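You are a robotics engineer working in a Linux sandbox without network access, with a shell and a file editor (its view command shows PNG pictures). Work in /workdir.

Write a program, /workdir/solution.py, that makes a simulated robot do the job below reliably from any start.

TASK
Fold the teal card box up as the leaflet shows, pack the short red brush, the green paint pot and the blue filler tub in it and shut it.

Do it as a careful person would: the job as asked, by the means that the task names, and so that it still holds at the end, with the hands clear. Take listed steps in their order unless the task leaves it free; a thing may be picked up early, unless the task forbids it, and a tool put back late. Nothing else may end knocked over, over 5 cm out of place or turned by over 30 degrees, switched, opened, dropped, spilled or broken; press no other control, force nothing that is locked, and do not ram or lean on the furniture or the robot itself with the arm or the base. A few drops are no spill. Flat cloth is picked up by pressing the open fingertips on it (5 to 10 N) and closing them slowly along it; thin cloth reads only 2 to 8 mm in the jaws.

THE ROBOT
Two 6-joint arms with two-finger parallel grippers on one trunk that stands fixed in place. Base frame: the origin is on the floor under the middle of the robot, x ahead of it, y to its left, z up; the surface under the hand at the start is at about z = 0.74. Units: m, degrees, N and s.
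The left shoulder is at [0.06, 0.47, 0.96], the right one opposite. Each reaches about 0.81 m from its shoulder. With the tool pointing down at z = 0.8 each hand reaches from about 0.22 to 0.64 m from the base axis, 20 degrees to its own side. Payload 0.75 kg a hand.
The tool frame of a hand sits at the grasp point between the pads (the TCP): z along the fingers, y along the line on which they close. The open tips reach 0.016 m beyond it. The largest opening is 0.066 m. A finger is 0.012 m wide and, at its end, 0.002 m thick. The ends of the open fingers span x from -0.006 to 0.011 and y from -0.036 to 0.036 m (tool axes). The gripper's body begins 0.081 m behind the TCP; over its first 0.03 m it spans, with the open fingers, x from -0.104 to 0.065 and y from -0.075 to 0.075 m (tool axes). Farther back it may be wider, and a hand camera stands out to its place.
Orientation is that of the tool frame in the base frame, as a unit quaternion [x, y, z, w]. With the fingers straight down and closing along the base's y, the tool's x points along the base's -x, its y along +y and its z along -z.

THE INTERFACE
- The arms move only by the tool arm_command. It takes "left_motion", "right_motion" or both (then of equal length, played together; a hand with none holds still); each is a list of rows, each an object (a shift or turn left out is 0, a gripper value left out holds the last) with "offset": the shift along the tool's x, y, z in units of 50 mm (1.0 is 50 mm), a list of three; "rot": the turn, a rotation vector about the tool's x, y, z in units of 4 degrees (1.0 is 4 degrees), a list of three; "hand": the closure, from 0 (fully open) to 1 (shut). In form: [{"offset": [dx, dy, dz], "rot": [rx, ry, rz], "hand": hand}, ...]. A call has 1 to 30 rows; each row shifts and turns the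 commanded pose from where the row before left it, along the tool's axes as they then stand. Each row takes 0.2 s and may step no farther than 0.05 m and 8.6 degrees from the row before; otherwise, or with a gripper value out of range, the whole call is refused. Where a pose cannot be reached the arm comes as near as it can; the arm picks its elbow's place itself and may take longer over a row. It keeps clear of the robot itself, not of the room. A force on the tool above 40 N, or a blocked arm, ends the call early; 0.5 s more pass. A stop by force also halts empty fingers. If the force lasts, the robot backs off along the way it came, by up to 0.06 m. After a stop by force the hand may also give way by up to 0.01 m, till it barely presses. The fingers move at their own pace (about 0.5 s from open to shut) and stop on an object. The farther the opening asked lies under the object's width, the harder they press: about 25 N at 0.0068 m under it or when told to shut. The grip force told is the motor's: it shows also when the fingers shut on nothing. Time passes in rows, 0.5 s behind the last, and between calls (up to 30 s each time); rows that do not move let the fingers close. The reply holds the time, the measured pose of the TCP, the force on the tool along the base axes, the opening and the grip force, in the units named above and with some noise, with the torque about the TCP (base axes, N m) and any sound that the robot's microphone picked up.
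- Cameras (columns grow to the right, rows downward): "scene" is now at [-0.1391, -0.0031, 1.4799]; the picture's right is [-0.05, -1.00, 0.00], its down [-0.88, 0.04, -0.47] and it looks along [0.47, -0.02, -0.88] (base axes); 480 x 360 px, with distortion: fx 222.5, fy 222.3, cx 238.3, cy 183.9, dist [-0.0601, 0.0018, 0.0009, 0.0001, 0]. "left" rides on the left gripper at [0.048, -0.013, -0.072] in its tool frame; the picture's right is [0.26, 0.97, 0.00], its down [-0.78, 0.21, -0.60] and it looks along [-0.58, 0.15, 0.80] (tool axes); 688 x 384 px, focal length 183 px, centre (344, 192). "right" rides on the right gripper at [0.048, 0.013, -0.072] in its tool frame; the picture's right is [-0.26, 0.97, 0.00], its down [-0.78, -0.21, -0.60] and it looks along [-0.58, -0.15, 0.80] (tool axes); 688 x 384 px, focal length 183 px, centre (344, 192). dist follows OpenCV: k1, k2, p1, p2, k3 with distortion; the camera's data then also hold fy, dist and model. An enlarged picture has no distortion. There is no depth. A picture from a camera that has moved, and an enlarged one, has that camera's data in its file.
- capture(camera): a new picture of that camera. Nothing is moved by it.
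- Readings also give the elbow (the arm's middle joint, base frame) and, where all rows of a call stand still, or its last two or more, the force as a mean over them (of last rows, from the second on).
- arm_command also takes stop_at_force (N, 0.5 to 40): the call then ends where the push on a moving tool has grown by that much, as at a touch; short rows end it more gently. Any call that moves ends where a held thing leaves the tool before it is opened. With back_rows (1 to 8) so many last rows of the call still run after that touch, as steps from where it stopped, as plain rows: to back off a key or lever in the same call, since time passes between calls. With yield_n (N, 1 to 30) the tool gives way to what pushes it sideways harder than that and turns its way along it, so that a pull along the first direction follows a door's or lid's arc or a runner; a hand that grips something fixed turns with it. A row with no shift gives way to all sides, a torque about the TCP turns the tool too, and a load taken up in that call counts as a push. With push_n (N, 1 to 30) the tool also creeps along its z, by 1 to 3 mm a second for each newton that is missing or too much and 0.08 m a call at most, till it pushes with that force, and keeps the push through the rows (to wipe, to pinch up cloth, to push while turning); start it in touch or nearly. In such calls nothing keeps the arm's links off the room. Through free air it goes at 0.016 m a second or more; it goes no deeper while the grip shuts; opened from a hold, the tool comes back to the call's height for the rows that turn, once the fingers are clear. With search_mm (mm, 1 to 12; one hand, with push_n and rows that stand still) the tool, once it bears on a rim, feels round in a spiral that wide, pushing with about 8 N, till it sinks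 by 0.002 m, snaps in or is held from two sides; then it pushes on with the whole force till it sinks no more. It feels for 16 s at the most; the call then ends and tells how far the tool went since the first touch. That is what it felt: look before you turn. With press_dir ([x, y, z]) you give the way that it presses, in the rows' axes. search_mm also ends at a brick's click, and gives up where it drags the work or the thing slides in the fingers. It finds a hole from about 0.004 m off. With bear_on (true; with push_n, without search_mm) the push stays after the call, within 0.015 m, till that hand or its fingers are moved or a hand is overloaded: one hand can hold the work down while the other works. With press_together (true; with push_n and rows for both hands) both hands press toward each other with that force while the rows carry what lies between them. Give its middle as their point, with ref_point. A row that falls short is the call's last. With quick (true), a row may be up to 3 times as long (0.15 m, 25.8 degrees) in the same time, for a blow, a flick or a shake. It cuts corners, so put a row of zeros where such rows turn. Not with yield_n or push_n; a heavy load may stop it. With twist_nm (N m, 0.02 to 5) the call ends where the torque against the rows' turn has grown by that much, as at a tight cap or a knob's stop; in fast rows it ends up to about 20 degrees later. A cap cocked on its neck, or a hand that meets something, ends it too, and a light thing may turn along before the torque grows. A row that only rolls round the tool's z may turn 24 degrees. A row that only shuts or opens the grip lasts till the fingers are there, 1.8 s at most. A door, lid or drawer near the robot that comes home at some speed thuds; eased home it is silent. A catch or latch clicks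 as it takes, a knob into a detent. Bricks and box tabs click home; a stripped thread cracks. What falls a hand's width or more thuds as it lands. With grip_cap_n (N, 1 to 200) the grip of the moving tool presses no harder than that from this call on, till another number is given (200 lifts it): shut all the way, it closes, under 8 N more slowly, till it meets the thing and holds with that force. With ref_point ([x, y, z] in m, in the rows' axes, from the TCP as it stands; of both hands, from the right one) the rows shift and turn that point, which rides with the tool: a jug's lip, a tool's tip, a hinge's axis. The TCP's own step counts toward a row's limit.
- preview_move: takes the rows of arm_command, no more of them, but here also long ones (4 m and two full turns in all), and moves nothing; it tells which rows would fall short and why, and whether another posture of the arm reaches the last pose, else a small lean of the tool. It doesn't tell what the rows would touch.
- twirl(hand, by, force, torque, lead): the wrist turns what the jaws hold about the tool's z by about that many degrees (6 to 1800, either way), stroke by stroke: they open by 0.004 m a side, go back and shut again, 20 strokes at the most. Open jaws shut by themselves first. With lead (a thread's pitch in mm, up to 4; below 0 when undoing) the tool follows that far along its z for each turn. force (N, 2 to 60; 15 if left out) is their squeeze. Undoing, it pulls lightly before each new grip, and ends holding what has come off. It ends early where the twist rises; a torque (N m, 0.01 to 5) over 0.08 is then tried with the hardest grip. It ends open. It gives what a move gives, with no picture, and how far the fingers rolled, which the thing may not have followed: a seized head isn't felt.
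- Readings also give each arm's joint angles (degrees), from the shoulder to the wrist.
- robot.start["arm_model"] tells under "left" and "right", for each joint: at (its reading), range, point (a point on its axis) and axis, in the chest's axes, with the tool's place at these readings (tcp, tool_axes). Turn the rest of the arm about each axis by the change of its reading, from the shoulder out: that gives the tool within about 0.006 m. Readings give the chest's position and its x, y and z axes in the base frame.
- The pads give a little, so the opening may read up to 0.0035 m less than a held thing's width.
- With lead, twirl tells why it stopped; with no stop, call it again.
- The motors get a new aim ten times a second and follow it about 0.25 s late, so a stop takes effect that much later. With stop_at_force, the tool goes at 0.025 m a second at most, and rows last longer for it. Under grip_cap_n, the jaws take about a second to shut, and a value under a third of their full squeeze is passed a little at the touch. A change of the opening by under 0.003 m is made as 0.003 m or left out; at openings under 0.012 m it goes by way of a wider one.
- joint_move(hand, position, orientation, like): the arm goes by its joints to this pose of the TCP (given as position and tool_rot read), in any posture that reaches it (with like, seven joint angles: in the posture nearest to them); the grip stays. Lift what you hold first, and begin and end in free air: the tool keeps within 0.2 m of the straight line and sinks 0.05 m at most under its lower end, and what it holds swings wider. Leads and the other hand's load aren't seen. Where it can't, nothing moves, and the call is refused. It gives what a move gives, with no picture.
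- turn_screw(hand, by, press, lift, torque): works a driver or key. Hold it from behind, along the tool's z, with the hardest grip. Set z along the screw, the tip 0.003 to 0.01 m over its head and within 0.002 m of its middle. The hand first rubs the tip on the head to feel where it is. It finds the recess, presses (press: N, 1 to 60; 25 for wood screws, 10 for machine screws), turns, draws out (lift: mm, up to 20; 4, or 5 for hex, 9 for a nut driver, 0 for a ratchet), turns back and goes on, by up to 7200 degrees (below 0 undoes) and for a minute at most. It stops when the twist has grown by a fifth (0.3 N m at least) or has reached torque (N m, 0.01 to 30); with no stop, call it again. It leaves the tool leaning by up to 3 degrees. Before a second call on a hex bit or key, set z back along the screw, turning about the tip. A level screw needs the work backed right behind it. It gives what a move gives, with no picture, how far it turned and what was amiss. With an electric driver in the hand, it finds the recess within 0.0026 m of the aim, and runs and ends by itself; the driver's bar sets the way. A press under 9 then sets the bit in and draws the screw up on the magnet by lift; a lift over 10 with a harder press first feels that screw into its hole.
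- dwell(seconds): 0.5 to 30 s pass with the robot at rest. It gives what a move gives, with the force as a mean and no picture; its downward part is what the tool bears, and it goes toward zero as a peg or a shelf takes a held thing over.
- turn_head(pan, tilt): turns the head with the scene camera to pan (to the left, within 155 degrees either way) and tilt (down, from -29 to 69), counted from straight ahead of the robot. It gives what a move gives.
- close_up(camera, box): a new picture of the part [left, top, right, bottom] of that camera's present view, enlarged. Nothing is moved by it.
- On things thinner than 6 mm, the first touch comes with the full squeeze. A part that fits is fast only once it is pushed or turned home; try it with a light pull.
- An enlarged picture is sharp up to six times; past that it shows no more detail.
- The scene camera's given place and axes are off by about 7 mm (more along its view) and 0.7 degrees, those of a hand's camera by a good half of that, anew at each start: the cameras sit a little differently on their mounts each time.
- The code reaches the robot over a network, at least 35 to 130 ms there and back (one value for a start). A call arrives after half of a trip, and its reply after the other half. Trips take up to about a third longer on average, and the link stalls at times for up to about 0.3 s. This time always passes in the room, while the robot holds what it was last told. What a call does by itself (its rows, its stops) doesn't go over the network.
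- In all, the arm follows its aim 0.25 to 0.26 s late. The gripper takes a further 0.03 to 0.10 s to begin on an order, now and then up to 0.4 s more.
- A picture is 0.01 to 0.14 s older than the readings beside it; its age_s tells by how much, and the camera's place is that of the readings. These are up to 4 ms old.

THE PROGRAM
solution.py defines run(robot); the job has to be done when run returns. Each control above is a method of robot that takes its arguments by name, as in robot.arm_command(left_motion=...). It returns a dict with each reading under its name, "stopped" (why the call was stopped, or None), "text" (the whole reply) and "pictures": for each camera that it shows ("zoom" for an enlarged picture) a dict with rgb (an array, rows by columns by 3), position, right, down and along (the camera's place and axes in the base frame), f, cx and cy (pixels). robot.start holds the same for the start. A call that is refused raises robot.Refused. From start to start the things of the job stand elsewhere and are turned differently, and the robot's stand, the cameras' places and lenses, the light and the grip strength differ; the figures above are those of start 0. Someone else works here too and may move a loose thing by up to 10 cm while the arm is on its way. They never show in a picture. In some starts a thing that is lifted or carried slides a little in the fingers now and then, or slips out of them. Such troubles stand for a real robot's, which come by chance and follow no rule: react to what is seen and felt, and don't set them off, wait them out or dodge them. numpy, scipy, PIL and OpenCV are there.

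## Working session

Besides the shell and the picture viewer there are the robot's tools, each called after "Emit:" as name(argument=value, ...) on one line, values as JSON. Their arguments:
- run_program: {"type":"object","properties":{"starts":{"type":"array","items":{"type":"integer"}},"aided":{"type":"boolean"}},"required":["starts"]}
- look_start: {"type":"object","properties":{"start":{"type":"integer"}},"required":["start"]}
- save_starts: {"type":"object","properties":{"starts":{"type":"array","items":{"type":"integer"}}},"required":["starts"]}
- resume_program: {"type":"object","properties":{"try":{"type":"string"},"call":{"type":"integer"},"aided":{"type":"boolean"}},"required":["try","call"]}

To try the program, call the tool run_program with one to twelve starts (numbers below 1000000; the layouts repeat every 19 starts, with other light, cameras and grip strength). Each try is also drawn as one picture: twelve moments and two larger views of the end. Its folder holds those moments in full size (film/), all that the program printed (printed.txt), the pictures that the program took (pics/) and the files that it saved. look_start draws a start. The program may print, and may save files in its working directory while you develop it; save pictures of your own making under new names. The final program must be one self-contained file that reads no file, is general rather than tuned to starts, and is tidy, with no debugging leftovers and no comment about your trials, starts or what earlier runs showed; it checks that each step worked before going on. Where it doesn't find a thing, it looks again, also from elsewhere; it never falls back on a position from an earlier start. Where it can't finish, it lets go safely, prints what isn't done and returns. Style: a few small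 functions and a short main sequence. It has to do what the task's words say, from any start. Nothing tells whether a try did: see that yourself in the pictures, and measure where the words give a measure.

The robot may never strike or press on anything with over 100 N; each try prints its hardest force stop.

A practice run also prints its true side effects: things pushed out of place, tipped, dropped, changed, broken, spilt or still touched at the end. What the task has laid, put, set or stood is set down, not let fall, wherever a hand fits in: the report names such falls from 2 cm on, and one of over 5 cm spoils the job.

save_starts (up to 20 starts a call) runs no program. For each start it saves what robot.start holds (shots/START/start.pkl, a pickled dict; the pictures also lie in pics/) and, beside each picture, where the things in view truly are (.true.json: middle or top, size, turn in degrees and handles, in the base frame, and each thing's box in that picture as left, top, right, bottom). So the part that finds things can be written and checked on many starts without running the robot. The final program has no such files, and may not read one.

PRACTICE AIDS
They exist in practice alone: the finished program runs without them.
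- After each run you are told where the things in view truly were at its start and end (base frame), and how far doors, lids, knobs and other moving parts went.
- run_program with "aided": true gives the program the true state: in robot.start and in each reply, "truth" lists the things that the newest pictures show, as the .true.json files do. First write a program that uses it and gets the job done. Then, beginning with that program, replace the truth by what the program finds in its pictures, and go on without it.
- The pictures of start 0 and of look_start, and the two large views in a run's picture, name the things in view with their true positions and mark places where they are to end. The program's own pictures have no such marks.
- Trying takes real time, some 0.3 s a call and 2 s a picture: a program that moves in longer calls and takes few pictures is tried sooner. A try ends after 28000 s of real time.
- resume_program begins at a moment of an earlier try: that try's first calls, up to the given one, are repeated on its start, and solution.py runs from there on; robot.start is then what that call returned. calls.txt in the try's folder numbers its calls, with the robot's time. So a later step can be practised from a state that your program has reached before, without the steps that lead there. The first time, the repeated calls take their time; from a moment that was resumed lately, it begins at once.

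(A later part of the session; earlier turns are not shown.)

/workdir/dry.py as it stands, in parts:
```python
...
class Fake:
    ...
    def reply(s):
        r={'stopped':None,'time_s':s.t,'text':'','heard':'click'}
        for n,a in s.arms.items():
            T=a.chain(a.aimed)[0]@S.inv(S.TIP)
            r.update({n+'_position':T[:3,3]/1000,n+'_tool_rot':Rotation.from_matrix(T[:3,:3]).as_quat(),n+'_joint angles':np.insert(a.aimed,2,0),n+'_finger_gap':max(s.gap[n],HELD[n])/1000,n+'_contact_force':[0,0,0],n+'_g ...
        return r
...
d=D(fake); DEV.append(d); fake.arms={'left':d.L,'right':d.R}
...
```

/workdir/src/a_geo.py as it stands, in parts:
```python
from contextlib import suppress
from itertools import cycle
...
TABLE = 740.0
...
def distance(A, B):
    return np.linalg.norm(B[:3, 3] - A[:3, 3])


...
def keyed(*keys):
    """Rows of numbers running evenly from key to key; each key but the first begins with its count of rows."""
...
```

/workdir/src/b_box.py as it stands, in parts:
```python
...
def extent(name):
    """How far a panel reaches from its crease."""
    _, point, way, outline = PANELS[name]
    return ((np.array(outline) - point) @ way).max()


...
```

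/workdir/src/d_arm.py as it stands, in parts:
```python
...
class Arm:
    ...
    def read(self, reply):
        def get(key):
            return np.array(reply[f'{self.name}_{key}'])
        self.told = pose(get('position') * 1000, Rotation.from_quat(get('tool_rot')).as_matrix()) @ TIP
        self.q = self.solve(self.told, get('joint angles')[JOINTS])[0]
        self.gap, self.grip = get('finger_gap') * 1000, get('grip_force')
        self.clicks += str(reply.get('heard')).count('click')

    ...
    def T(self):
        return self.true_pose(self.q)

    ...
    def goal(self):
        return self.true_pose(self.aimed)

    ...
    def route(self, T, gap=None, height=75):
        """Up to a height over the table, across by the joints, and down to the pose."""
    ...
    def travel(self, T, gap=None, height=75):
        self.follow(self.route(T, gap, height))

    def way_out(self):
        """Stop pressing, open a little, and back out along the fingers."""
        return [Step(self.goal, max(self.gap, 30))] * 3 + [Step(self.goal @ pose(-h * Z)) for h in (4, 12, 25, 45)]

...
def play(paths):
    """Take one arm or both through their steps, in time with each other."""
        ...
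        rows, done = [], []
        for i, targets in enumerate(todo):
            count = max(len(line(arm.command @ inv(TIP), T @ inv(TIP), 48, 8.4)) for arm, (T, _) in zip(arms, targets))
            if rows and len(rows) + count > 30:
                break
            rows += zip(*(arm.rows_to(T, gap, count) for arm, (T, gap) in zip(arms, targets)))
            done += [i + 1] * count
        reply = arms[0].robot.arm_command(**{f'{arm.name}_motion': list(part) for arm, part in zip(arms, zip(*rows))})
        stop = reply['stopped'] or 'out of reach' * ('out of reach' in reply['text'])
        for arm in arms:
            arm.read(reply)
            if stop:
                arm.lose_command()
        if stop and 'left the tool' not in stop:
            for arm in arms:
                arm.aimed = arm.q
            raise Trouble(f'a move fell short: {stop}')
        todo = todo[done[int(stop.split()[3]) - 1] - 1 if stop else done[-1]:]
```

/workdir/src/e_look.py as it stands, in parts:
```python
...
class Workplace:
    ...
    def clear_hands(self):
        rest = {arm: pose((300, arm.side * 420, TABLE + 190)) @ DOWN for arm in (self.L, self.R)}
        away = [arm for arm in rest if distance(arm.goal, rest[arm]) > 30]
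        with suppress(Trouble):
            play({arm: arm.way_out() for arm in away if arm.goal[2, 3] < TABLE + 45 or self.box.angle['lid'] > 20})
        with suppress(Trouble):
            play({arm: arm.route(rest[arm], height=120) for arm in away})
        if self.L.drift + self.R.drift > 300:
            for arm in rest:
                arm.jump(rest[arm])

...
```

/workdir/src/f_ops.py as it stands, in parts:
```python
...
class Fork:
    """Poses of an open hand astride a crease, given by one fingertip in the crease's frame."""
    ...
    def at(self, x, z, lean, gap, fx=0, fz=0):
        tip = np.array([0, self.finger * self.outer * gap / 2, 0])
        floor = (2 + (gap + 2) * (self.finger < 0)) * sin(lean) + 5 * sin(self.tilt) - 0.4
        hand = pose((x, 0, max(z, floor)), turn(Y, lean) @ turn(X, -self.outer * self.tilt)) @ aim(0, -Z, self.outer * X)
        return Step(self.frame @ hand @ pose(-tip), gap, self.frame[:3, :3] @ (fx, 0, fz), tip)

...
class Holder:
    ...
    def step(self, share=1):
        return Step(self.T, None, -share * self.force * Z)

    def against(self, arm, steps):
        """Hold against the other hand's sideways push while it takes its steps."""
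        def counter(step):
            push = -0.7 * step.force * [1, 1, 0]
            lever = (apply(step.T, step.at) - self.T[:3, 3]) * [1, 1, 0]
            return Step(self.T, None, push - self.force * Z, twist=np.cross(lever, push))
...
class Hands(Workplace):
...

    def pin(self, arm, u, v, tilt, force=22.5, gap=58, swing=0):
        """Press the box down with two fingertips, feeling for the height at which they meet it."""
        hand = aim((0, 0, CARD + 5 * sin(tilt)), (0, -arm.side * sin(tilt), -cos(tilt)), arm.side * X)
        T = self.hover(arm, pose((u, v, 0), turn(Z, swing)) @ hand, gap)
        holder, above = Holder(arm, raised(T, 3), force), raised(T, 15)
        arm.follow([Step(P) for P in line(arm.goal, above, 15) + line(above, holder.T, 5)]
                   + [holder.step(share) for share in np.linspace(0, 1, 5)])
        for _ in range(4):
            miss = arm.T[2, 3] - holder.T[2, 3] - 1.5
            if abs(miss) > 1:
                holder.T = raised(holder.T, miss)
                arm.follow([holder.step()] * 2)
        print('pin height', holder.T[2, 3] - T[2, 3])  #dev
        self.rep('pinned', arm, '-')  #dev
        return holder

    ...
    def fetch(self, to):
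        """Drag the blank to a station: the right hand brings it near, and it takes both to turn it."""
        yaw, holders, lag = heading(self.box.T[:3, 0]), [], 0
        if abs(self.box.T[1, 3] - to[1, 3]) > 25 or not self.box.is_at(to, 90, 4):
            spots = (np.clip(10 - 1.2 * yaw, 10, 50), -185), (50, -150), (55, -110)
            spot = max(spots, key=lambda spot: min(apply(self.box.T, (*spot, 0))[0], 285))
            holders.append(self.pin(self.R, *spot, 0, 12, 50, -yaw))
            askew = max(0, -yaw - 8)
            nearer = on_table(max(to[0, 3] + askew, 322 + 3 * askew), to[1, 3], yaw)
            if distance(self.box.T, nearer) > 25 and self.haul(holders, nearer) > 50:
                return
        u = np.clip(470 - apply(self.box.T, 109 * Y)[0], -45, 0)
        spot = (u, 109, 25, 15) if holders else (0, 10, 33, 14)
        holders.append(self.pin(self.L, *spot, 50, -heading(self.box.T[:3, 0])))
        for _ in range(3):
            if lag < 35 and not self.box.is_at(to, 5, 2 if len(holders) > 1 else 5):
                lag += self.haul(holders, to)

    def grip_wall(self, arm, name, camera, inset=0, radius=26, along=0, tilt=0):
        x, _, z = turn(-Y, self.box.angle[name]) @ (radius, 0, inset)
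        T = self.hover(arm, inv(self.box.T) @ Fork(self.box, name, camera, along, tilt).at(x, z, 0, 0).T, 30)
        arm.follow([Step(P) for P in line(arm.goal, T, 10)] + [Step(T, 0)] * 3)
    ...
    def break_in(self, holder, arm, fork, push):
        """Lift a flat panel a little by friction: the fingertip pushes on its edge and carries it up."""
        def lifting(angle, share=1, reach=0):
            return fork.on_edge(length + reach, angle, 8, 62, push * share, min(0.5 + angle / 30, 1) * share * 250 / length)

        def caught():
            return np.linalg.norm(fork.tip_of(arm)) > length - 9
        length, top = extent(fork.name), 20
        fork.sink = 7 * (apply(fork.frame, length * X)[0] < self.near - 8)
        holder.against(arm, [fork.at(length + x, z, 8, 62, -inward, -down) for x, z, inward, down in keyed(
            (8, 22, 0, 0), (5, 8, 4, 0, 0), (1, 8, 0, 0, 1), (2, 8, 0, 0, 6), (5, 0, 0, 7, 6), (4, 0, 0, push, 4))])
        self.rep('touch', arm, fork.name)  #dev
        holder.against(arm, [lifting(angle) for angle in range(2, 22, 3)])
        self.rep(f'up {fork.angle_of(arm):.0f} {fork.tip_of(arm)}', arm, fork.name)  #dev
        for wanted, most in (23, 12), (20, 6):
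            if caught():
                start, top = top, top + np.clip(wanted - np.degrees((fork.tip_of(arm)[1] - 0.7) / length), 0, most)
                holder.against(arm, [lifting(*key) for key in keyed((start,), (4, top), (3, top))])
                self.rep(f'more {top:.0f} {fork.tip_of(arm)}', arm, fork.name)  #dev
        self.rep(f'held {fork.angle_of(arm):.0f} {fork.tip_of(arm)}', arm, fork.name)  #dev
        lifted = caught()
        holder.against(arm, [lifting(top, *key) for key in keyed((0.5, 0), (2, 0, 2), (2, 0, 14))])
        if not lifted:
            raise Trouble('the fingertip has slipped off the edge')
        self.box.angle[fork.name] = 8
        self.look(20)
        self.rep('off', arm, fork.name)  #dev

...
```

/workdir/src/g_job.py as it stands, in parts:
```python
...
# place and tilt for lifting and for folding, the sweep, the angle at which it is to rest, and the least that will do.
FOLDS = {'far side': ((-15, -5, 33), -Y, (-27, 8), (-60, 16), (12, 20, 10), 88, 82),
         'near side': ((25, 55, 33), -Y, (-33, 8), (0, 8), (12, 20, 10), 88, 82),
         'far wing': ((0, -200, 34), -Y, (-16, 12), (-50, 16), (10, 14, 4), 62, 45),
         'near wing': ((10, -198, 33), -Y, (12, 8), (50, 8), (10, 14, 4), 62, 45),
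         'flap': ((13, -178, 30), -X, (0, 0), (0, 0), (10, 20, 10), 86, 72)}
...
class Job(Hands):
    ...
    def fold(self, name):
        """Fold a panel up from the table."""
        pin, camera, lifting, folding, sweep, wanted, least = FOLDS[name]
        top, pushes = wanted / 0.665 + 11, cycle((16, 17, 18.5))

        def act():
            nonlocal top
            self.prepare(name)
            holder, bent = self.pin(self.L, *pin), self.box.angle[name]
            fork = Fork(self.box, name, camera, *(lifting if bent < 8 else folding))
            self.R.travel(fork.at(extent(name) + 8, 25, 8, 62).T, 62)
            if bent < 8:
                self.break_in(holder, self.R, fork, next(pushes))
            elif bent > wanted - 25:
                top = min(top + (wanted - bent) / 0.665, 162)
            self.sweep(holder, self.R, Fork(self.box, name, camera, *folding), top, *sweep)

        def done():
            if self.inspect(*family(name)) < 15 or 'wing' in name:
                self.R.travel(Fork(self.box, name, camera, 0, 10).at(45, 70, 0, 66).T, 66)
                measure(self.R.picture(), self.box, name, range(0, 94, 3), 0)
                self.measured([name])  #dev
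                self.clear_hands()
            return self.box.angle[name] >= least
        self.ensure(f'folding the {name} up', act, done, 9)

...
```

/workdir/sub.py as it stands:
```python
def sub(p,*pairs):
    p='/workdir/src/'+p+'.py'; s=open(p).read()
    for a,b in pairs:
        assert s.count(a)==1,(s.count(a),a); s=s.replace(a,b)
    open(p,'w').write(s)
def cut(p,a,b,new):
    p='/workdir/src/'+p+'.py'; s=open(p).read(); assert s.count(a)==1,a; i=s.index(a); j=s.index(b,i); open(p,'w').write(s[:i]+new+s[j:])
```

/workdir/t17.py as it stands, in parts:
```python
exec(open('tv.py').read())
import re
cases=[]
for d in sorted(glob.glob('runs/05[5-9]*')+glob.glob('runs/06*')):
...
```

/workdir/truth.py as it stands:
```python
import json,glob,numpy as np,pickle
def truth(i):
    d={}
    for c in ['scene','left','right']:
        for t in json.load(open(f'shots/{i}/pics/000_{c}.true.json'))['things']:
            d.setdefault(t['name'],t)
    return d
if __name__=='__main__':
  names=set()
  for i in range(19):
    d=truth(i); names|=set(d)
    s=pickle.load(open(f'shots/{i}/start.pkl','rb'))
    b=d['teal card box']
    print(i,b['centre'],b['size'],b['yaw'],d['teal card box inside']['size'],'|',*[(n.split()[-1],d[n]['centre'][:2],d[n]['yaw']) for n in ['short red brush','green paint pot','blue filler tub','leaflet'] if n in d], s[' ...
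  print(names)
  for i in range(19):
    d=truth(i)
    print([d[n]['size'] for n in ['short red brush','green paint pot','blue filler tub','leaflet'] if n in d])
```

```bash
cd /workdir && cp -r src old/src_065 && cat > e.py <<'EOF'
from sub import *
sub('g_job',
 ("(-15, -5, 33), -Y, (-27, 8)","(-15, -5, 33), -Y, (-41, 8)"),
 ("(25, 55, 33), -Y, (-33, 8)","(25, 55, 33), -Y, (-19, 8)"),
 ("(0, -200, 34), -Y, (-16, 12)","(0, -200, 34), -Y, (-23, 12)"),
 ("(10, -198, 33), -Y, (12, 8)","(10, -198, 33), -Y, (26, 8)"),
 ("top, pushes = wanted / 0.665 + 11, cycle((16, 17, 18.5))","top, ways = wanted / 0.665 + 11, cycle(((16, 0), (17, 0), (17, 0.6), (18.5, 0.2)))"),
 ("""            holder, bent = self.pin(self.L, *pin), self.box.angle[name]
            fork = Fork(self.box, name, camera, *(lifting if bent < 8 else folding))
            self.R.travel(fork.at(extent(name) + 8, 25, 8, 62).T, 62)
            if bent < 8:
                self.break_in(holder, self.R, fork, next(pushes))
""","""            holder, bent = self.pin(self.L, *pin), self.box.angle[name]
            push, share = next(ways) if bent < 30 else (0, 1)
            fork = Fork(self.box, name, camera, *(lifting + share * np.subtract(folding, lifting)))
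            self.R.travel(fork.at(extent(name) + 8, 25, 8, 62).T, 62)
            if push:
                self.break_in(holder, self.R, fork, push)
"""))
sub('f_ops',
 ("push = -0.7 * step.force","push = -0.5 * step.force"),
 ("force=22.5, gap=58","force=21, gap=58"),
 ("holder.T[2, 3] - 1.5","holder.T[2, 3] - 1"),
 ("holder.against(arm, [lifting(*key) for key in keyed((start,), (4, top), (3, top))])",
  "holder.against(arm, [lifting(*key) for key in keyed((start, 1.06), (1, start, 1.12), (5, top, 1.12), (2, top, 1.12))])"),
 ("min(0.5 + angle / 30, 1) * share * 250 / length)","min(0.5 + angle / 30, 1) * min(share, 1) * 250 / length)"))
sub('e_look',
 ("""        away = [arm for arm in rest if distance(arm.goal, rest[arm]) > 30]
        with suppress(Trouble):
            play({arm: arm.way_out() for arm in away if arm.goal[2, 3] < TABLE + 45 or self.box.angle['lid'] > 20})
        with suppress(Trouble):
            play({arm: arm.route(rest[arm], height=120) for arm in away})
""","""        for _ in range(3):
            away = [arm for arm in rest if distance(arm.goal, rest[arm]) > 30]
            with suppress(Trouble):
                play({arm: arm.way_out() for arm in away if arm.goal[2, 3] < TABLE + 45 or self.box.angle['lid'] > 20})
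            with suppress(Trouble):
                play({arm: arm.route(rest[arm], height=120) for arm in away})
"""))
sub('d_arm',
 ("""        stop = reply['stopped'] or 'out of reach' * ('out of reach' in reply['text'])
        for arm in arms:
            arm.read(reply)
""","""        short = max(map(float, re.findall(r'short by ([\\d.]+) m', reply['text'])), default=0)
        stop = reply['stopped'] or 'out of reach' * (short > 0.02)
        for arm in arms:
            arm.read(reply)
            arm.drift += 1e5 * short
"""))
sub('a_geo',("from contextlib import suppress","import re\nfrom contextlib import suppress"))
EOF
python3 e.py && grep -rh "out of reach" runs/*/out.txt | grep TEXT | sed -E 's/[0-9]+(\.[0-9]+)?/N/g' | sort | uniq -c | sort -rn | head -12 | cut -c1-300; ./mk 99 && time ./dry.py 3 | tail -12
```

```text
     10 TEXT N left hand out of reach, approached as far as the arm can: row N (row N: the arm would meet the other arm; short by N m and N degrees)
      6 TEXT N right hand out of reach, approached as far as the arm can: row N (row N: the arm would meet the robot's body; short by N m and N degrees)
      6 TEXT N left hand out of reach, approached as far as the arm can: row N (row N: the arm would meet the robot's body; short by N m and N degrees)
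      5 TEXT N right hand out of reach, approached as far as the arm can: row N (row N: the arm would meet the other arm; short by N m and N degrees)
##### 3
pin height 2.0
pin height -1.0
  !! left break_in:993 platform=18 q [ 45.  53.  70.  39.  41. -77.]
  !! right go:603/sweep:1018 platform=18 q [ 63.  34. 101.  -8.  35. -16.]
  !! left sweep:1019 platform=17 q [ 45.  53.  70.  39.  41. -77.]
pin height 3.0
  !! left break_in:993 platform=17 q [ 55.  63.  49.  27.  43. -51.]
  !! right go:603/sweep:1018 platform=18 q [ 54.  22. 126.  -5.  21. -32.]
  !! left sweep:1019 platform=18 q [ 55.  63.  49.  27.  43. -51.]
 time 956
real	1m17.598s
user	1m17.647s
sys	0m0.080s
```

Emit:
run_program(starts=[79,142,150,141,127,151,152,153,154,155,156,157], aided=true)

```text
start 79: the program ran to its end; ended at 1005 s after 505 calls; force stops 0; side effects: none; picture: runs/066_start79/film.png
truly, at the start (base frame, m): teal card box middle [0.482, -0.206, 0.741], turned 152.0 degrees; short red brush middle [0.455, 0.165, 0.748], turned 23.0 degrees; teal card box inside top [0.481, -0.207, 0.743], turned 152.0 degrees; green paint pot middle [0.558, 0.084, 0.757], turned 127.0 degrees; blue filler tub middle [0.55, 0.297, 0.754], turned -21.0 degrees; teal card box right side middle [0.385, -0.155, 0.741], turned to 0.0 degrees (shut 90.0, open 0.0); teal card box right front ear middle [0.437, -0.056, 0.741], turned to -0.0 degrees (shut 90.0, open 0.0); teal card box right back ear middle [0.335, -0.252, 0.741], turned to 0.0 degrees (shut 90.0, open 0.0); teal card box front wall middle [0.533, -0.109, 0.741], turned to -0.0 degrees (shut 90.0, open 0.0); teal card box back wall middle [0.431, -0.303, 0.741], turned to -0.0 degrees (shut 90.0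, open 0.0); teal card box wall top middle [0.545, -0.086, 0.741], turned to -0.0 degrees (shut 90.0, open 0.0); teal card box right lid wing middle [0.293, -0.351, 0.741], turned to 0.0 degrees (shut 90.0, open 0.0); teal card box inner wall middle [0.556, -0.064, 0.741], turned to 0.0 degrees (shut 90.0, open 0.0); teal card box lid middle [0.383, -0.395, 0.741], turned to 0.0 degrees (shut 90.0, open 0.0); teal card box left side middle [0.578, -0.257, 0.741], turned to 0.0 degrees (shut 90.0, open 0.0); leaflet middle [0.743, 0.087, 0.873], turned -82.0 degrees
truly, at the end (base frame, m): teal card box middle [0.375, -0.016, 0.741], turned 171.0 degrees; teal card box inside top [0.375, -0.017, 0.743], turned 171.0 degrees; green paint pot middle [0.343, 0.005, 0.76], turned 113.0 degrees; blue filler tub middle [0.411, -0.008, 0.757], turned -31.0 degrees; teal card box back wall middle [0.361, -0.101, 0.764], turned to 90.5 degrees (shut 90.0, open 0.0); teal card box right back ear middle [0.301, -0.088, 0.764], turned to 90.0 degrees (shut 90.0, open 0.0); teal card box wall top middle [0.388, 0.067, 0.787], turned to 82.1 degrees (shut 90.0, open 0.0); teal card box front wall middle [0.389, 0.07, 0.764], turned to 89.4 degrees (shut 90.0, open 0.0); teal card box inner wall middle [0.388, 0.063, 0.765], turned to 96.9 degrees (shut 90.0, open 0.0); teal card box lid flap middle [0.387, 0.06, 0.762], turned to 88.8 degrees (shut 90.0, open 0.0); teal card box lid middle [0.374, -0.02, 0.783], turned to 91.6 degrees (shut 90.0, open 0.0)
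truly, parts that move: teal card box right side turns from 90 (shut) to 0 (open) degrees: 0 at the start, -0.2 to 145.6 on the way, 88.8 at the end; teal card box right front ear turns from 90 (shut) to 0 (open) degrees: -0 at the start, -26.7 to 146.8 on the way, 89.6 at the end; teal card box right back ear turns from 90 (shut) to 0 (open) degrees: 0 at the start, -26.7 to 149.6 on the way, 90 at the end; teal card box front wall turns from 90 (shut) to 0 (open) degrees: -0 at the start, -0.1 to 90.6 on the way, 89.4 at the end; teal card box back wall turns from 90 (shut) to 0 (open) degrees: -0 at the start, -0.3 to 90.6 on the way, 90.5 at the end; teal card box wall top turns from 90 (shut) to 0 (open) degrees: -0 at the start, -0 to 98.5 on the way, 82.1 at the end; teal card box right lid wing turns from 90 (shut) to 0 (open) degrees: 0 at the start, 0 to 114.9 on the way, 86.6 at the end; teal card box inner wall turns from 90 (shut) to 0 (open) degrees: 0 at the start, 0 to 105.8 on the way, 96.9 at the end

start 142: the program ran to its end; ended at 1004 s after 502 calls; force stops 0; side effects: none; picture: runs/066_start142/film.png
truly, at the start (base frame, m): teal card box middle [0.323, -0.25, 0.741], turned 159.0 degrees; short red brush middle [0.339, 0.183, 0.748], turned -23.0 degrees; teal card box inside top [0.323, -0.251, 0.743], turned 159.0 degrees; green paint pot middle [0.348, 0.07, 0.757], turned -71.0 degrees; blue filler tub middle [0.343, -0.007, 0.754], turned -70.0 degrees; teal card box left side middle [0.425, -0.289, 0.741], turned to 0.0 degrees (shut 90.0, open 0.0); teal card box left front ear middle [0.465, -0.184, 0.741], turned to -0.0 degrees (shut 90.0, open 0.0); teal card box front wall middle [0.362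, -0.147, 0.741], turned to -0.0 degrees (shut 90.0, open 0.0); teal card box wall top middle [0.372, -0.123, 0.741], turned to -0.0 degrees (shut 90.0, open 0.0); teal card box inner wall middle [0.381, -0.1, 0.741], turned to 0.0 degrees (shut 90.0, open 0.0); teal card box left back ear middle [0.386, -0.39, 0.741], turned to 0.0 degrees (shut 90.0, open 0.0); leaflet middle [0.592, -0.037, 0.873], turned -91.0 degrees; teal card box back wall middle [0.284, -0.352, 0.741], turned to -0.0 degrees (shut 90.0, open 0.0); teal card box right side middle [0.221, -0.21, 0.741], turned to 0.0 degrees (shut 90.0, open 0.0); teal card box right front ear middle [0.261, -0.106, 0.741], turned to -0.0 degrees (shut 90.0, open 0.0); teal card box left lid wing middle [0.339, -0.487, 0.741], turned to 0.0 degrees (shut 90.0, open 0.0)
truly, at the end (base frame, m): teal card box middle [0.335, 0.007, 0.741], turned 173.0 degrees; short red brush middle [0.326, -0.036, 0.751], turned -9.0 degrees; teal card box inside top [0.335, 0.005, 0.743], turned 173.0 degrees; green paint pot middle [0.303, 0.028, 0.76], turned -100.0 degrees; blue filler tub middle [0.368, 0.017, 0.757], turned -80.0 degrees; leaflet middle [0.581, -0.53, 0.873], turned 89.0 degrees; teal card box wall top middle [0.346, 0.09, 0.787], turned to 83.5 degrees (shut 90.0, open 0.0); teal card box back wall middle [0.324, -0.079, 0.764], turned to 90.6 degrees (shut 90.0, open 0.0); teal card box front wall middle [0.346, 0.093, 0.764], turned to 89.4 degrees (shut 90.0, open 0.0); teal card box inner wall middle [0.345, 0.086, 0.765], turned to 95.6 degrees (shut 90.0, open 0.0); teal card box right back ear middle [0.264, -0.068, 0.764], turned to 90.0 degrees (shut 90.0, open 0.0); teal card box lid flap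 middle [0.345, 0.083, 0.762], turned to 88.6 degrees (shut 90.0, open 0.0); teal card box lid middle [0.334, 0.002, 0.783], turned to 91.8 degrees (shut 90.0, open 0.0); teal card box right side middle [0.249, 0.018, 0.764], turned to 89.4 degrees (shut 90.0, open 0.0)
truly, parts that move: teal card box left side turns from 90 (shut) to 0 (open) degrees: 0 at the start, 0 to 151.9 on the way, 89.8 at the end; teal card box left front ear turns from 90 (shut) to 0 (open) degrees: -0 at the start, -48.9 to 145.9 on the way, 89.6 at the end; teal card box front wall turns from 90 (shut) to 0 (open) degrees: -0 at the start, -0.1 to 90.5 on the way, 89.4 at the end; teal card box wall top turns from 90 (shut) to 0 (open) degrees: -0 at the start, -0 to 98.4 on the way, 83.5 at the end; teal card box inner wall turns from 90 (shut) to 0 (open) degrees: 0 at the start, 0 to 106.9 on the way, 95.6 at the end; teal card box left back ear turns from 90 (shut) to 0 (open) degrees: 0 at the start, -48.8 to 154.4 on the way, 91.1 at the end; teal card box back wall turns from 90 (shut) to 0 (open) degrees: -0 at the start, -0.3 to 90.6 on the way, 90.6 at the end; teal card box right side turns from 90 (shut) to 0 (open) degrees: 0 at the start, 0 to 150.5 on the way, 89.4 at the end

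start 150: the program ran to its end; ended at 986 s after 484 calls; force stops 1, the hardest at 40 N; side effects: none; picture: runs/066_start150/film.png
truly, at the start (base frame, m): teal card box middle [0.345, -0.006, 0.741], turned 164.0 degrees; short red brush middle [0.398, 0.197, 0.749], turned -150.0 degrees; teal card box inside top [0.345, -0.008, 0.743], turned 164.0 degrees; green paint pot middle [0.378, 0.315, 0.757], turned 104.0 degrees; blue filler tub middle [0.299, 0.372, 0.754], turned -104.0 degrees; teal card box right side middle [0.24, 0.023, 0.741], turned to 0.0 degrees (shut 90.0, open 0.0); teal card box right back ear middle [0.211, -0.081, 0.741], turned to 0.0 degrees (shut 90.0, open 0.0); teal card box back wall middle [0.316, -0.111, 0.741], turned to -0.0 degrees (shut 90.0, open 0.0); teal card box right front ear middle [0.27, 0.131, 0.741], turned to 0.0 degrees (shut 90.0, open 0.0); teal card box front wall middle [0.375, 0.099, 0.741], turned to -0.0 degrees (shut 90.0, open 0.0); teal card box wall top middle [0.382, 0.124, 0.741], turned to -0.0 degrees (shut 90.0, open 0.0); teal card box left side middle [0.451, -0.036, 0.741], turned to 0.0 degrees (shut 90.0, open 0.0); teal card box inner wall middle [0.389, 0.149, 0.741], turned to -0.0 degrees (shut 90.0, open 0.0); teal card box left back ear middle [0.421, -0.14, 0.741], turned to 0.0 degrees (shut 90.0, open 0.0); teal card box left front ear middle [0.48, 0.072, 0.741], turned to 0.0 degrees (shut 90.0, open 0.0); teal card box right lid wing middle [0.192, -0.188, 0.741], turned to 0.0 degrees (shut 90.0, open 0.0)
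truly, at the end (base frame, m): teal card box middle [0.355, -0.013, 0.741], turned 166.0 degrees; teal card box inside top [0.355, -0.015, 0.743], turned 166.0 degrees; green paint pot middle [0.327, 0.013, 0.76], turned 90.0 degrees; leaflet middle [0.591, -0.331, 0.873], turned 87.0 degrees; leaflet middle [0.592, 0.241, 0.873], turned -86.0 degrees; teal card box back wall middle [0.335, -0.097, 0.764], turned to 90.5 degrees (shut 90.0, open 0.0); teal card box right back ear middle [0.276, -0.079, 0.764], turned to 90.0 degrees (shut 90.0, open 0.0); teal card box wall top middle [0.375, 0.068, 0.787], turned to 83.4 degrees (shut 90.0, open 0.0); teal card box front wall middle [0.376, 0.071, 0.764], turned to 89.4 degrees (shut 90.0, open 0.0); teal card box inner wall middle [0.374, 0.064, 0.765], turned to 95.6 degrees (shut 90.0, open 0.0); teal card box lid flap middle [0.374, 0.061, 0.762], turned to 88.6 degrees (shut 90.0, open 0.0); teal card box lid middle [0.354, -0.018, 0.783], turned to 91.8 degrees (shut 90.0, open 0.0); teal card box left lid wing middle [0.435, -0.035, 0.766], turned to 87.6 degrees (shut 90.0, open 0.0); teal card box left side middle [0.44, -0.034, 0.764], turned to 89.6 degrees (shut 90.0, open 0.0)
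truly, parts that move: teal card box right side turns from 90 (shut) to 0 (open) degrees: 0 at the start, 0 to 147 on the way, 88.8 at the end; teal card box right back ear turns from 90 (shut) to 0 (open) degrees: 0 at the start, -29.6 to 148.8 on the way, 90 at the end; teal card box back wall turns from 90 (shut) to 0 (open) degrees: -0 at the start, -0.4 to 90.6 on the way, 90.5 at the end; teal card box right front ear turns from 90 (shut) to 0 (open) degrees: 0 at the start, -29.7 to 148.4 on the way, 89.6 at the end; teal card box front wall turns from 90 (shut) to 0 (open) degrees: -0 at the start, -0 to 90.5 on the way, 89.4 at the end; teal card box wall top turns from 90 (shut) to 0 (open) degrees: -0 at the start, -0 to 98.3 on the way, 83.4 at the end; teal card box left side turns from 90 (shut) to 0 (open) degrees: 0 at the start, 0 to 151.2 on the way, 89.6 at the end; teal card box inner wall turns from 90 (shut) to 0 (open) degrees: -0 at the start, -0 to 108.4 on the way, 95.6 at the end

start 141: the program ran to its end; ended at 1062 s after 512 calls; force stops 0; side effects: none; picture: runs/066_start141/film.png
truly, at the start (base frame, m): teal card box middle [0.401, -0.11, 0.741], turned 158.0 degrees; short red brush middle [0.446, 0.276, 0.748], turned 110.0 degrees; teal card box inside top [0.401, -0.112, 0.743], turned 158.0 degrees; green paint pot middle [0.55, 0.143, 0.757], turned -6.0 degrees; blue filler tub middle [0.322, 0.141, 0.754], turned 46.0 degrees; teal card box right side middle [0.3, -0.07, 0.741], turned to 0.0 degrees (shut 90.0, open 0.0); teal card box right front ear middle [0.342, 0.034, 0.741], turned to -0.0 degrees (shut 90.0, open 0.0); teal card box front wall middle [0.442, -0.009, 0.741],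 turned to -0.0 degrees (shut 90.0, open 0.0); teal card box right back ear middle [0.26, -0.171, 0.741], turned to 0.0 degrees (shut 90.0, open 0.0); teal card box back wall middle [0.361, -0.212, 0.741], turned to -0.0 degrees (shut 90.0, open 0.0); teal card box wall top middle [0.452, 0.015, 0.741], turned to -0.0 degrees (shut 90.0, open 0.0); teal card box inner wall middle [0.461, 0.039, 0.741], turned to 0.0 degrees (shut 90.0, open 0.0); teal card box left side middle [0.503, -0.151, 0.741], turned to 0.0 degrees (shut 90.0, open 0.0); teal card box left front ear middle [0.544, -0.047, 0.741], turned to -0.0 degrees (shut 90.0, open 0.0); teal card box left back ear middle [0.462, -0.252, 0.741], turned to 0.0 degrees (shut 90.0, open 0.0); teal card box right lid wing middle [0.229, -0.274, 0.741], turned to 0.0 degrees (shut 90.0, open 0.0)
truly, at the end (base frame, m): teal card box middle [0.344, 0.086, 0.741], turned 175.0 degrees; short red brush middle [0.446, 0.276, 0.748], turned 110.0 degrees; teal card box inside top [0.344, 0.084, 0.743], turned 175.0 degrees; green paint pot middle [0.29, 0.269, 0.757], turned -5.0 degrees; blue filler tub middle [0.499, 0.263, 0.754], turned 46.0 degrees; teal card box lid flap middle [0.314, -0.226, 0.742], turned to 0.5 degrees (shut 90.0, open 0.0); teal card box wall top middle [0.352, 0.169, 0.787], turned to 81.0 degrees (shut 90.0, open 0.0); teal card box right front ear middle [0.294, 0.174, 0.765], turned to 89.6 degrees (shut 90.0, open 0.0); teal card box front wall middle [0.352, 0.172, 0.764], turned to 89.4 degrees (shut 90.0, open 0.0); teal card box inner wall middle [0.352, 0.165, 0.765], turned to 97.9 degrees (shut 90.0, open 0.0); teal card box left front ear middle [0.41, 0.163, 0.764],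 turned to 89.6 degrees (shut 90.0, open 0.0); teal card box lid middle [0.324, -0.127, 0.741], turned to -0.0 degrees (shut 90.0, open 0.0); teal card box left lid wing middle [0.422, -0.139, 0.742], turned to 0.1 degrees (shut 90.0, open 0.0); teal card box right lid wing middle [0.225, -0.12, 0.742], turned to 0.3 degrees (shut 90.0, open 0.0); teal card box right side middle [0.258, 0.094, 0.764], turned to 89.0 degrees (shut 90.0, open 0.0); leaflet middle [0.676, -0.38, 0.873], turned 90.0 degrees
truly, parts that move: teal card box right side turns from 90 (shut) to 0 (open) degrees: 0 at the start, 0 to 147.5 on the way, 89 at the end; teal card box right front ear turns from 90 (shut) to 0 (open) degrees: -0 at the start, -31.8 to 149.4 on the way, 89.6 at the end; teal card box front wall turns from 90 (shut) to 0 (open) degrees: -0 at the start, -0.1 to 90.5 on the way, 89.4 at the end; teal card box right back ear turns from 90 (shut) to 0 (open) degrees: 0 at the start, -31.8 to 149 on the way, 87.8 at the end; teal card box back wall turns from 90 (shut) to 0 (open) degrees: -0 at the start, -0.2 to 0.4 on the way, 0 at the end; teal card box wall top turns from 90 (shut) to 0 (open) degrees: -0 at the start, -0 to 98.5 on the way, 81 at the end; teal card box inner wall turns from 90 (shut) to 0 (open) degrees: 0 at the start, 0 to 101 on the way, 97.9 at the end; teal card box left side turns from 90 (shut) to 0 (open) degrees: 0 at the start, 0 to 151.6 on the way, 89.9 at the end

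start 127: the program ran to its end; ended at 558 s after 307 calls; force stops 2, the hardest at 40 N; side effects: none; picture: runs/066_start127/film.png
truly, at the start (base frame, m): teal card box middle [0.373, -0.129, 0.741], turned 176.0 degrees; short red brush middle [0.351, 0.24, 0.748], turned -40.0 degrees; teal card box inside top [0.373, -0.13, 0.743], turned 176.0 degrees; green paint pot middle [0.451, 0.106, 0.757], turned -49.0 degrees; blue filler tub middle [0.454, 0.214, 0.754], turned 169.0 degrees; teal card box front wall middle [0.379, -0.02, 0.741], turned to -0.0 degrees (shut 90.0, open 0.0); teal card box right side middle [0.264, -0.122, 0.741], turned to 0.0 degrees (shut 90.0, open 0.0); teal card box wall top middle [0.381, 0.006, 0.741], turned to -0.0 degrees (shut 90.0, open 0.0); teal card box right front ear middle [0.271, -0.01, 0.741], turned to -0.0 degrees (shut 90.0, open 0.0); teal card box inner wall middle [0.383, 0.032, 0.741], turned to 0.0 degrees (shut 90.0, open 0.0); teal card box left side middle [0.482, -0.135, 0.741], turned to 0.0 degrees (shut 90.0, open 0.0); teal card box left front ear middle [0.488, -0.024, 0.741], turned to -0.0 degrees (shut 90.0, open 0.0); teal card box back wall middle [0.366, -0.238, 0.741], turned to -0.0 degrees (shut 90.0, open 0.0); teal card box right back ear middle [0.257, -0.23, 0.741], turned to 0.0 degrees (shut 90.0, open 0.0); teal card box left back ear middle [0.475, -0.244, 0.741], turned to 0.0 degrees (shut 90.0, open 0.0); leaflet middle [0.628, 0.066, 0.873], turned -84.0 degrees
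truly, at the end (base frame, m): teal card box middle [0.404, -0.066, 0.741], turned 179.0 degrees; short red brush middle [0.368, 0.261, 0.748], turned 0.0 degrees; teal card box inside top [0.404, -0.068, 0.743], turned 179.0 degrees; green paint pot middle [0.278, 0.254, 0.757], turned -49.0 degrees; blue filler tub middle [0.46, 0.264, 0.754], turned 169.0 degrees; teal card box lid flap middle [0.397, -0.379, 0.742], turned to 0.1 degrees (shut 90.0, open 0.0); teal card box right lid wing middle [0.3, -0.28, 0.742], turned to 0.3 degrees (shut 90.0, open 0.0); teal card box lid middle [0.399, -0.28, 0.741], turned to 0.0 degrees (shut 90.0, open 0.0); teal card box left lid wing middle [0.498, -0.285, 0.742], turned to 0.3 degrees (shut 90.0, open 0.0); teal card box right back ear middle [0.293, -0.172, 0.742], turned to 0.4 degrees (shut 90.0, open 0.0); teal card box back wall middle [0.402, -0.176, 0.741], turned to -0.0 degrees (shut 90.0, open 0.0); leaflet middle [0.627, -0.43, 0.873], turned 90.0 degrees; teal card box left back ear middle [0.496, -0.177, 0.763], turned to -15.5 degrees (shut 90.0, open 0.0); teal card box inner wall middle [0.408, 0.094, 0.742], turned to -0.0 degrees (shut 90.0, open 0.0); teal card box right side middle [0.295, -0.064, 0.742], turned to 0.0 degrees (shut 90.0, open 0.0); teal card box wall top middle [0.408, 0.069, 0.742], turned to 0.5 degrees (shut 90.0, open 0.0)
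truly, parts that move: teal card box front wall turns from 90 (shut) to 0 (open) degrees: -0 at the start, -0.1 to 1 on the way, 0.5 at the end; teal card box right side turns from 90 (shut) to 0 (open) degrees: 0 at the start, 0 to 14.4 on the way, 0 at the end; teal card box wall top turns from 90 (shut) to 0 (open) degrees: -0 at the start, -0 to 0.5 on the way, 0.5 at the end; teal card box right front ear turns from 90 (shut) to 0 (open) degrees: -0 at the start, -0 to 0.5 on the way, 0.4 at the end; teal card box inner wall turns from 90 (shut) to 0 (open) degrees: 0 at the start, 0 to 0 on the way, -0 at the end; teal card box left side turns from 90 (shut) to 0 (open) degrees: 0 at the start, 0 to 147.9 on the way, 86.7 at the end; teal card box left front ear turns from 90 (shut) to 0 (open) degrees: -0 at the start, -33.6 to 0.1 on the way, -15.4 at the end; teal card box back wall turns from 90 (shut) to 0 (open) degrees: -0 at the start, -0.1 to 0.2 on the way, -0 at the end

start 151: the program ran to its end; ended at 961 s after 461 calls; force stops 0; side effects: none; picture: runs/066_start151/film.png
truly, at the start (base frame, m): teal card box middle [0.347, -0.2, 0.741], turned -166.0 degrees; short red brush middle [0.348, 0.285, 0.748], turned -93.0 degrees; teal card box inside top [0.348, -0.201, 0.743], turned -166.0 degrees; green paint pot middle [0.447, 0.266, 0.757], turned 2.0 degrees; blue filler tub middle [0.388, 0.102, 0.754], turned 6.0 degrees; teal card box front wall middle [0.322, -0.093, 0.741], turned to -0.0 degrees (shut 90.0, open 0.0); teal card box wall top middle [0.315, -0.068, 0.741], turned to -0.0 degrees (shut 90.0, open 0.0); teal card box inner wall middle [0.309, -0.044, 0.741], turned to 0.0 degrees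 (shut 90.0, open 0.0); teal card box left front ear middle [0.427, -0.065, 0.741], turned to -0.0 degrees (shut 90.0, open 0.0); teal card box right front ear middle [0.215, -0.117, 0.741], turned to -0.0 degrees (shut 90.0, open 0.0); leaflet middle [0.633, 0.082, 0.873], turned -88.0 degrees; teal card box left side middle [0.453, -0.174, 0.741], turned to 0.0 degrees (shut 90.0, open 0.0); teal card box right side middle [0.241, -0.225, 0.741], turned to 0.0 degrees (shut 90.0, open 0.0); teal card box back wall middle [0.373, -0.306, 0.741], turned to -0.0 degrees (shut 90.0, open 0.0); teal card box left back ear middle [0.479, -0.28, 0.741], turned to 0.0 degrees (shut 90.0, open 0.0); teal card box right back ear middle [0.267, -0.331, 0.741], turned to 0.0 degrees (shut 90.0, open 0.0)
truly, at the end (base frame, m): teal card box middle [0.345, -0.008, 0.741], turned 170.0 degrees; teal card box inside top [0.345, -0.01, 0.743], turned 170.0 degrees; green paint pot middle [0.31, 0.013, 0.76], turned -9.0 degrees; leaflet middle [0.626, -0.43, 0.873], turned 90.0 degrees; teal card box back wall middle [0.33, -0.093, 0.764], turned to 90.5 degrees (shut 90.0, open 0.0); teal card box wall top middle [0.36, 0.074, 0.787], turned to 82.7 degrees (shut 90.0, open 0.0); teal card box front wall middle [0.36, 0.077, 0.764], turned to 89.4 degrees (shut 90.0, open 0.0); teal card box inner wall middle [0.359, 0.07, 0.765], turned to 96.3 degrees (shut 90.0, open 0.0); teal card box lid flap middle [0.359, 0.067, 0.762], turned to 88.6 degrees (shut 90.0, open 0.0); teal card box lid middle [0.344, -0.013, 0.783], turned to 91.8 degrees (shut 90.0, open 0.0)
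truly, parts that move: teal card box front wall turns from 90 (shut) to 0 (open) degrees: -0 at the start, -0.1 to 90.5 on the way, 89.4 at the end; teal card box wall top turns from 90 (shut) to 0 (open) degrees: -0 at the start, -0 to 98.4 on the way, 82.7 at the end; teal card box inner wall turns from 90 (shut) to 0 (open) degrees: 0 at the start, 0 to 108.4 on the way, 96.3 at the end; teal card box left front ear turns from 90 (shut) to 0 (open) degrees: -0 at the start, -32.7 to 145.9 on the way, 89.6 at the end; teal card box right front ear turns from 90 (shut) to 0 (open) degrees: -0 at the start, -54.6 to 151.1 on the way, 89.6 at the end; teal card box left side turns from 90 (shut) to 0 (open) degrees: 0 at the start, 0 to 147.7 on the way, 89.4 at the end; teal card box right side turns from 90 (shut) to 0 (open) degrees: 0 at the start, 0 to 153.4 on the way, 89.9 at the end; teal card box back wall turns from 90 (shut) to 0 (open) degrees: -0 at the start, -0.3 to 90.6 on the way, 90.5 at the end

start 152: the program ran to its end; ended at 964 s after 461 calls; force stops 0; side effects: none; picture: runs/066_start152/film.png
truly, at the start (base frame, m): teal card box middle [0.324, -0.05, 0.741], turned -160.0 degrees; short red brush middle [0.38, 0.311, 0.748], turned -38.0 degrees; teal card box inside top [0.325, -0.051, 0.743], turned -160.0 degrees; green paint pot middle [0.413, 0.16, 0.757], turned 0.0 degrees; blue filler tub middle [0.491, 0.271, 0.754], turned 42.0 degrees; teal card box front wall middle [0.287, 0.053, 0.742], turned to 0.0 degrees (shut 90.0, open 0.0); teal card box right side middle [0.222, -0.087, 0.741], turned to 0.0 degrees (shut 90.0, open 0.0); teal card box wall top middle [0.278, 0.077, 0.742],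 turned to -0.0 degrees (shut 90.0, open 0.0); teal card box right front ear middle [0.183, 0.018, 0.742], turned to 0.0 degrees (shut 90.0, open 0.0); teal card box inner wall middle [0.269, 0.101, 0.742], turned to -0.0 degrees (shut 90.0, open 0.0); teal card box left side middle [0.427, -0.012, 0.741], turned to 0.0 degrees (shut 90.0, open 0.0); teal card box back wall middle [0.362, -0.152, 0.741], turned to 0.0 degrees (shut 90.0, open 0.0); teal card box left front ear middle [0.388, 0.093, 0.742], turned to -0.0 degrees (shut 90.0, open 0.0); teal card box right back ear middle [0.259, -0.189, 0.741], turned to 0.0 degrees (shut 90.0, open 0.0); teal card box left back ear middle [0.464, -0.114, 0.742], turned to 0.0 degrees (shut 90.0, open 0.0); teal card box lid middle [0.398, -0.25, 0.742], turned to 0.0 degrees (shut 90.0, open 0.0)
truly, at the end (base frame, m): teal card box middle [0.349, 0.002, 0.741], turned 174.0 degrees; short red brush middle [0.342, -0.043, 0.751], turned -5.0 degrees; teal card box inside top [0.349, 0.0, 0.743], turned 174.0 degrees; green paint pot middle [0.313, 0.02, 0.76], turned -7.0 degrees; leaflet middle [0.627, -0.38, 0.873], turned 90.0 degrees; teal card box back wall middle [0.34, -0.084, 0.764], turned to 90.5 degrees (shut 90.0, open 0.0); teal card box wall top middle [0.358, 0.085, 0.787], turned to 82.1 degrees (shut 90.0, open 0.0); teal card box front wall middle [0.358, 0.088, 0.764], turned to 89.4 degrees (shut 90.0, open 0.0); teal card box inner wall middle [0.357, 0.081, 0.765], turned to 96.9 degrees (shut 90.0, open 0.0); teal card box lid flap middle [0.357, 0.077, 0.762], turned to 88.6 degrees (shut 90.0, open 0.0); teal card box lid middle [0.348, -0.003, 0.783], turned to 91.8 degrees (shut 90.0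, open 0.0)
truly, parts that move: teal card box front wall turns from 90 (shut) to 0 (open) degrees: 0 at the start, -0.1 to 90.6 on the way, 89.4 at the end; teal card box right side turns from 90 (shut) to 0 (open) degrees: 0 at the start, 0 to 149.7 on the way, 89.3 at the end; teal card box wall top turns from 90 (shut) to 0 (open) degrees: -0 at the start, -0 to 98.3 on the way, 82.1 at the end; teal card box right front ear turns from 90 (shut) to 0 (open) degrees: 0 at the start, -41.3 to 147.4 on the way, 89.6 at the end; teal card box inner wall turns from 90 (shut) to 0 (open) degrees: -0 at the start, -0 to 109.4 on the way, 96.9 at the end; teal card box left side turns from 90 (shut) to 0 (open) degrees: 0 at the start, 0 to 147.7 on the way, 89.4 at the end; teal card box back wall turns from 90 (shut) to 0 (open) degrees: 0 at the start, -0.3 to 90.6 on the way, 90.5 at the end; teal card box left front ear turns from 90 (shut) to 0 (open) degrees: -0 at the start, -32.5 to 145 on the way, 89.6 at the end

start 153: the program ran to its end; ended at 1001 s after 496 calls; force stops 0; side effects: none; picture: runs/066_start153/film.png
truly, at the start (base frame, m): teal card box middle [0.436, -0.287, 0.741], turned 176.0 degrees; short red brush middle [0.428, 0.09, 0.748], turned -137.0 degrees; teal card box inside top [0.436, -0.289, 0.743], turned 176.0 degrees; green paint pot middle [0.549, -0.044, 0.757], turned 83.0 degrees; blue filler tub middle [0.458, -0.015, 0.754], turned -176.0 degrees; teal card box right side middle [0.327, -0.28, 0.741], turned to 0.0 degrees (shut 90.0, open 0.0); teal card box back wall middle [0.428, -0.396, 0.741], turned to -0.0 degrees (shut 90.0, open 0.0); teal card box right back ear middle [0.32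, -0.388, 0.741], turned to 0.0 degrees (shut 90.0, open 0.0); teal card box front wall middle [0.443, -0.178, 0.741], turned to -0.0 degrees (shut 90.0, open 0.0); teal card box left side middle [0.545, -0.294, 0.741], turned to 0.0 degrees (shut 90.0, open 0.0); teal card box right front ear middle [0.335, -0.168, 0.741], turned to -0.0 degrees (shut 90.0, open 0.0); teal card box wall top middle [0.445, -0.152, 0.741], turned to -0.0 degrees (shut 90.0, open 0.0); teal card box left back ear middle [0.537, -0.403, 0.741], turned to 0.0 degrees (shut 90.0, open 0.0); teal card box inner wall middle [0.447, -0.127, 0.741], turned to 0.0 degrees (shut 90.0, open 0.0); teal card box left front ear middle [0.552, -0.183, 0.741], turned to -0.0 degrees (shut 90.0, open 0.0); teal card box lid middle [0.421, -0.5, 0.741], turned to 0.0 degrees (shut 90.0, open 0.0)
truly, at the end (base frame, m): teal card box middle [0.382, 0.005, 0.741], turned 148.0 degrees; short red brush middle [0.356, -0.035, 0.751], turned 148.0 degrees; teal card box inside top [0.381, 0.003, 0.743], turned 148.0 degrees; green paint pot middle [0.355, 0.035, 0.76], turned 112.0 degrees; blue filler tub middle [0.416, -0.003, 0.757], turned 174.0 degrees; teal card box lid flap middle [0.289, -0.146, 0.928], turned to 84.9 degrees (shut 90.0, open 0.0); teal card box left lid wing middle [0.383, -0.164, 0.856], turned to 64.9 degrees (shut 90.0, open 0.0); teal card box lid middle [0.3, -0.128, 0.846], turned to 17.1 degrees (shut 90.0, open 0.0); teal card box right lid wing middle [0.231, -0.07, 0.856], turned to 66.6 degrees (shut 90.0, open 0.0); teal card box left back ear middle [0.39, -0.099, 0.764], turned to 89.1 degrees (shut 90.0, open 0.0); teal card box back wall middle [0.328, -0.082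, 0.758], turned to 45.7 degrees (shut 90.0, open 0.0); teal card box wall top middle [0.425, 0.076, 0.787], turned to 82.6 degrees (shut 90.0, open 0.0); teal card box front wall middle [0.427, 0.079, 0.764], turned to 89.4 degrees (shut 90.0, open 0.0); teal card box inner wall middle [0.423, 0.073, 0.765], turned to 96.4 degrees (shut 90.0, open 0.0); teal card box right side middle [0.308, 0.05, 0.764], turned to 89.7 degrees (shut 90.0, open 0.0); leaflet middle [0.676, -0.53, 0.873], turned 90.0 degrees
truly, parts that move: teal card box right side turns from 90 (shut) to 0 (open) degrees: 0 at the start, 0 to 150.6 on the way, 89.7 at the end; teal card box back wall turns from 90 (shut) to 0 (open) degrees: -0 at the start, -0.5 to 90.6 on the way, 45.7 at the end; teal card box right back ear turns from 90 (shut) to 0 (open) degrees: 0 at the start, -44.7 to 148.3 on the way, 89.1 at the end; teal card box front wall turns from 90 (shut) to 0 (open) degrees: -0 at the start, -0.1 to 90.5 on the way, 89.4 at the end; teal card box left side turns from 90 (shut) to 0 (open) degrees: 0 at the start, 0 to 147.3 on the way, 89.2 at the end; teal card box right front ear turns from 90 (shut) to 0 (open) degrees: -0 at the start, -44.7 to 148.4 on the way, 89.6 at the end; teal card box wall top turns from 90 (shut) to 0 (open) degrees: -0 at the start, -0 to 98.3 on the way, 82.6 at the end; teal card box left back ear turns from 90 (shut) to 0 (open) degrees: 0 at the start, -30.9 to 150.5 on the way, 89.1 at the end

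start 154: the program ran to its end; ended at 1037 s after 492 calls; force stops 0; side effects: none; picture: runs/066_start154/film.png
truly, at the start (base frame, m): teal card box middle [0.371, -0.213, 0.741], turned -176.0 degrees; short red brush middle [0.313, 0.047, 0.748], turned -13.0 degrees; teal card box inside top [0.371, -0.214, 0.743], turned -176.0 degrees; green paint pot middle [0.49, -0.018, 0.757], turned 178.0 degrees; blue filler tub middle [0.442, 0.051, 0.754], turned -75.0 degrees; teal card box right front ear middle [0.255, -0.109, 0.741], turned to -0.0 degrees (shut 90.0, open 0.0); teal card box front wall middle [0.364, -0.104, 0.741], turned to -0.0 degrees (shut 90.0, open 0.0); teal card box right side middle [0.262, -0.22, 0.741], turned to 0.0 degrees (shut 90.0, open 0.0); teal card box wall top middle [0.362, -0.078, 0.741], turned to -0.0 degrees (shut 90.0, open 0.0); teal card box inner wall middle [0.36, -0.052, 0.741], turned to 0.0 degrees (shut 90.0, open 0.0); teal card box right back ear middle [0.27, -0.329, 0.741], turned to 0.0 degrees (shut 90.0, open 0.0); teal card box left front ear middle [0.472, -0.094, 0.741], turned to -0.0 degrees (shut 90.0, open 0.0); teal card box left side middle [0.48, -0.205, 0.741], turned to 0.0 degrees (shut 90.0, open 0.0); teal card box back wall middle [0.379, -0.322, 0.741], turned to -0.0 degrees (shut 90.0, open 0.0); teal card box left back ear middle [0.487, -0.314, 0.741], turned to 0.0 degrees (shut 90.0, open 0.0); teal card box lid middle [0.386, -0.425, 0.741], turned to 0.0 degrees (shut 90.0, open 0.0)
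truly, at the end (base frame, m): teal card box middle [0.343, -0.01, 0.741], turned 170.0 degrees; teal card box inside top [0.342, -0.012, 0.743], turned 170.0 degrees; green paint pot middle [0.306, 0.013, 0.76], turned -164.0 degrees; leaflet middle [0.627, -0.48, 0.873], turned 90.0 degrees; teal card box back wall middle [0.328, -0.095, 0.764], turned to 90.5 degrees (shut 90.0, open 0.0); teal card box wall top middle [0.357, 0.072, 0.787], turned to 83.1 degrees (shut 90.0, open 0.0); teal card box front wall middle [0.357, 0.076, 0.764], turned to 89.4 degrees (shut 90.0, open 0.0); teal card box inner wall middle [0.356, 0.069, 0.765], turned to 95.9 degrees (shut 90.0, open 0.0); teal card box lid flap middle [0.356, 0.065, 0.762], turned to 88.6 degrees (shut 90.0, open 0.0); teal card box lid middle [0.342, -0.014, 0.783], turned to 91.8 degrees (shut 90.0, open 0.0); teal card box left lid wing middle [0.424, -0.026, 0.766], turned to 87.7 degrees (shut 90.0, open 0.0); teal card box left side middle [0.428, -0.024, 0.764], turned to 90.1 degrees (shut 90.0, open 0.0)
truly, parts that move: teal card box right front ear turns from 90 (shut) to 0 (open) degrees: -0 at the start, -58.4 to 150.1 on the way, 89.6 at the end; teal card box front wall turns from 90 (shut) to 0 (open) degrees: -0 at the start, -0.1 to 90.5 on the way, 89.4 at the end; teal card box right side turns from 90 (shut) to 0 (open) degrees: 0 at the start, 0 to 154.5 on the way, 89.9 at the end; teal card box wall top turns from 90 (shut) to 0 (open) degrees: -0 at the start, -0 to 98.3 on the way, 83.1 at the end; teal card box inner wall turns from 90 (shut) to 0 (open) degrees: 0 at the start, 0 to 109.1 on the way, 95.9 at the end; teal card box right back ear turns from 90 (shut)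 to 0 (open) degrees: 0 at the start, -58.4 to 152.5 on the way, 90.1 at the end; teal card box left front ear turns from 90 (shut) to 0 (open) degrees: -0 at the start, -50.8 to 146.5 on the way, 89.6 at the end; teal card box left side turns from 90 (shut) to 0 (open) degrees: 0 at the start, 0 to 152.5 on the way, 90.1 at the end

start 155: the program ran to its end; ended at 1107 s after 542 calls; force stops 1, the hardest at 40 N; side effects: none; picture: runs/066_start155/film.png
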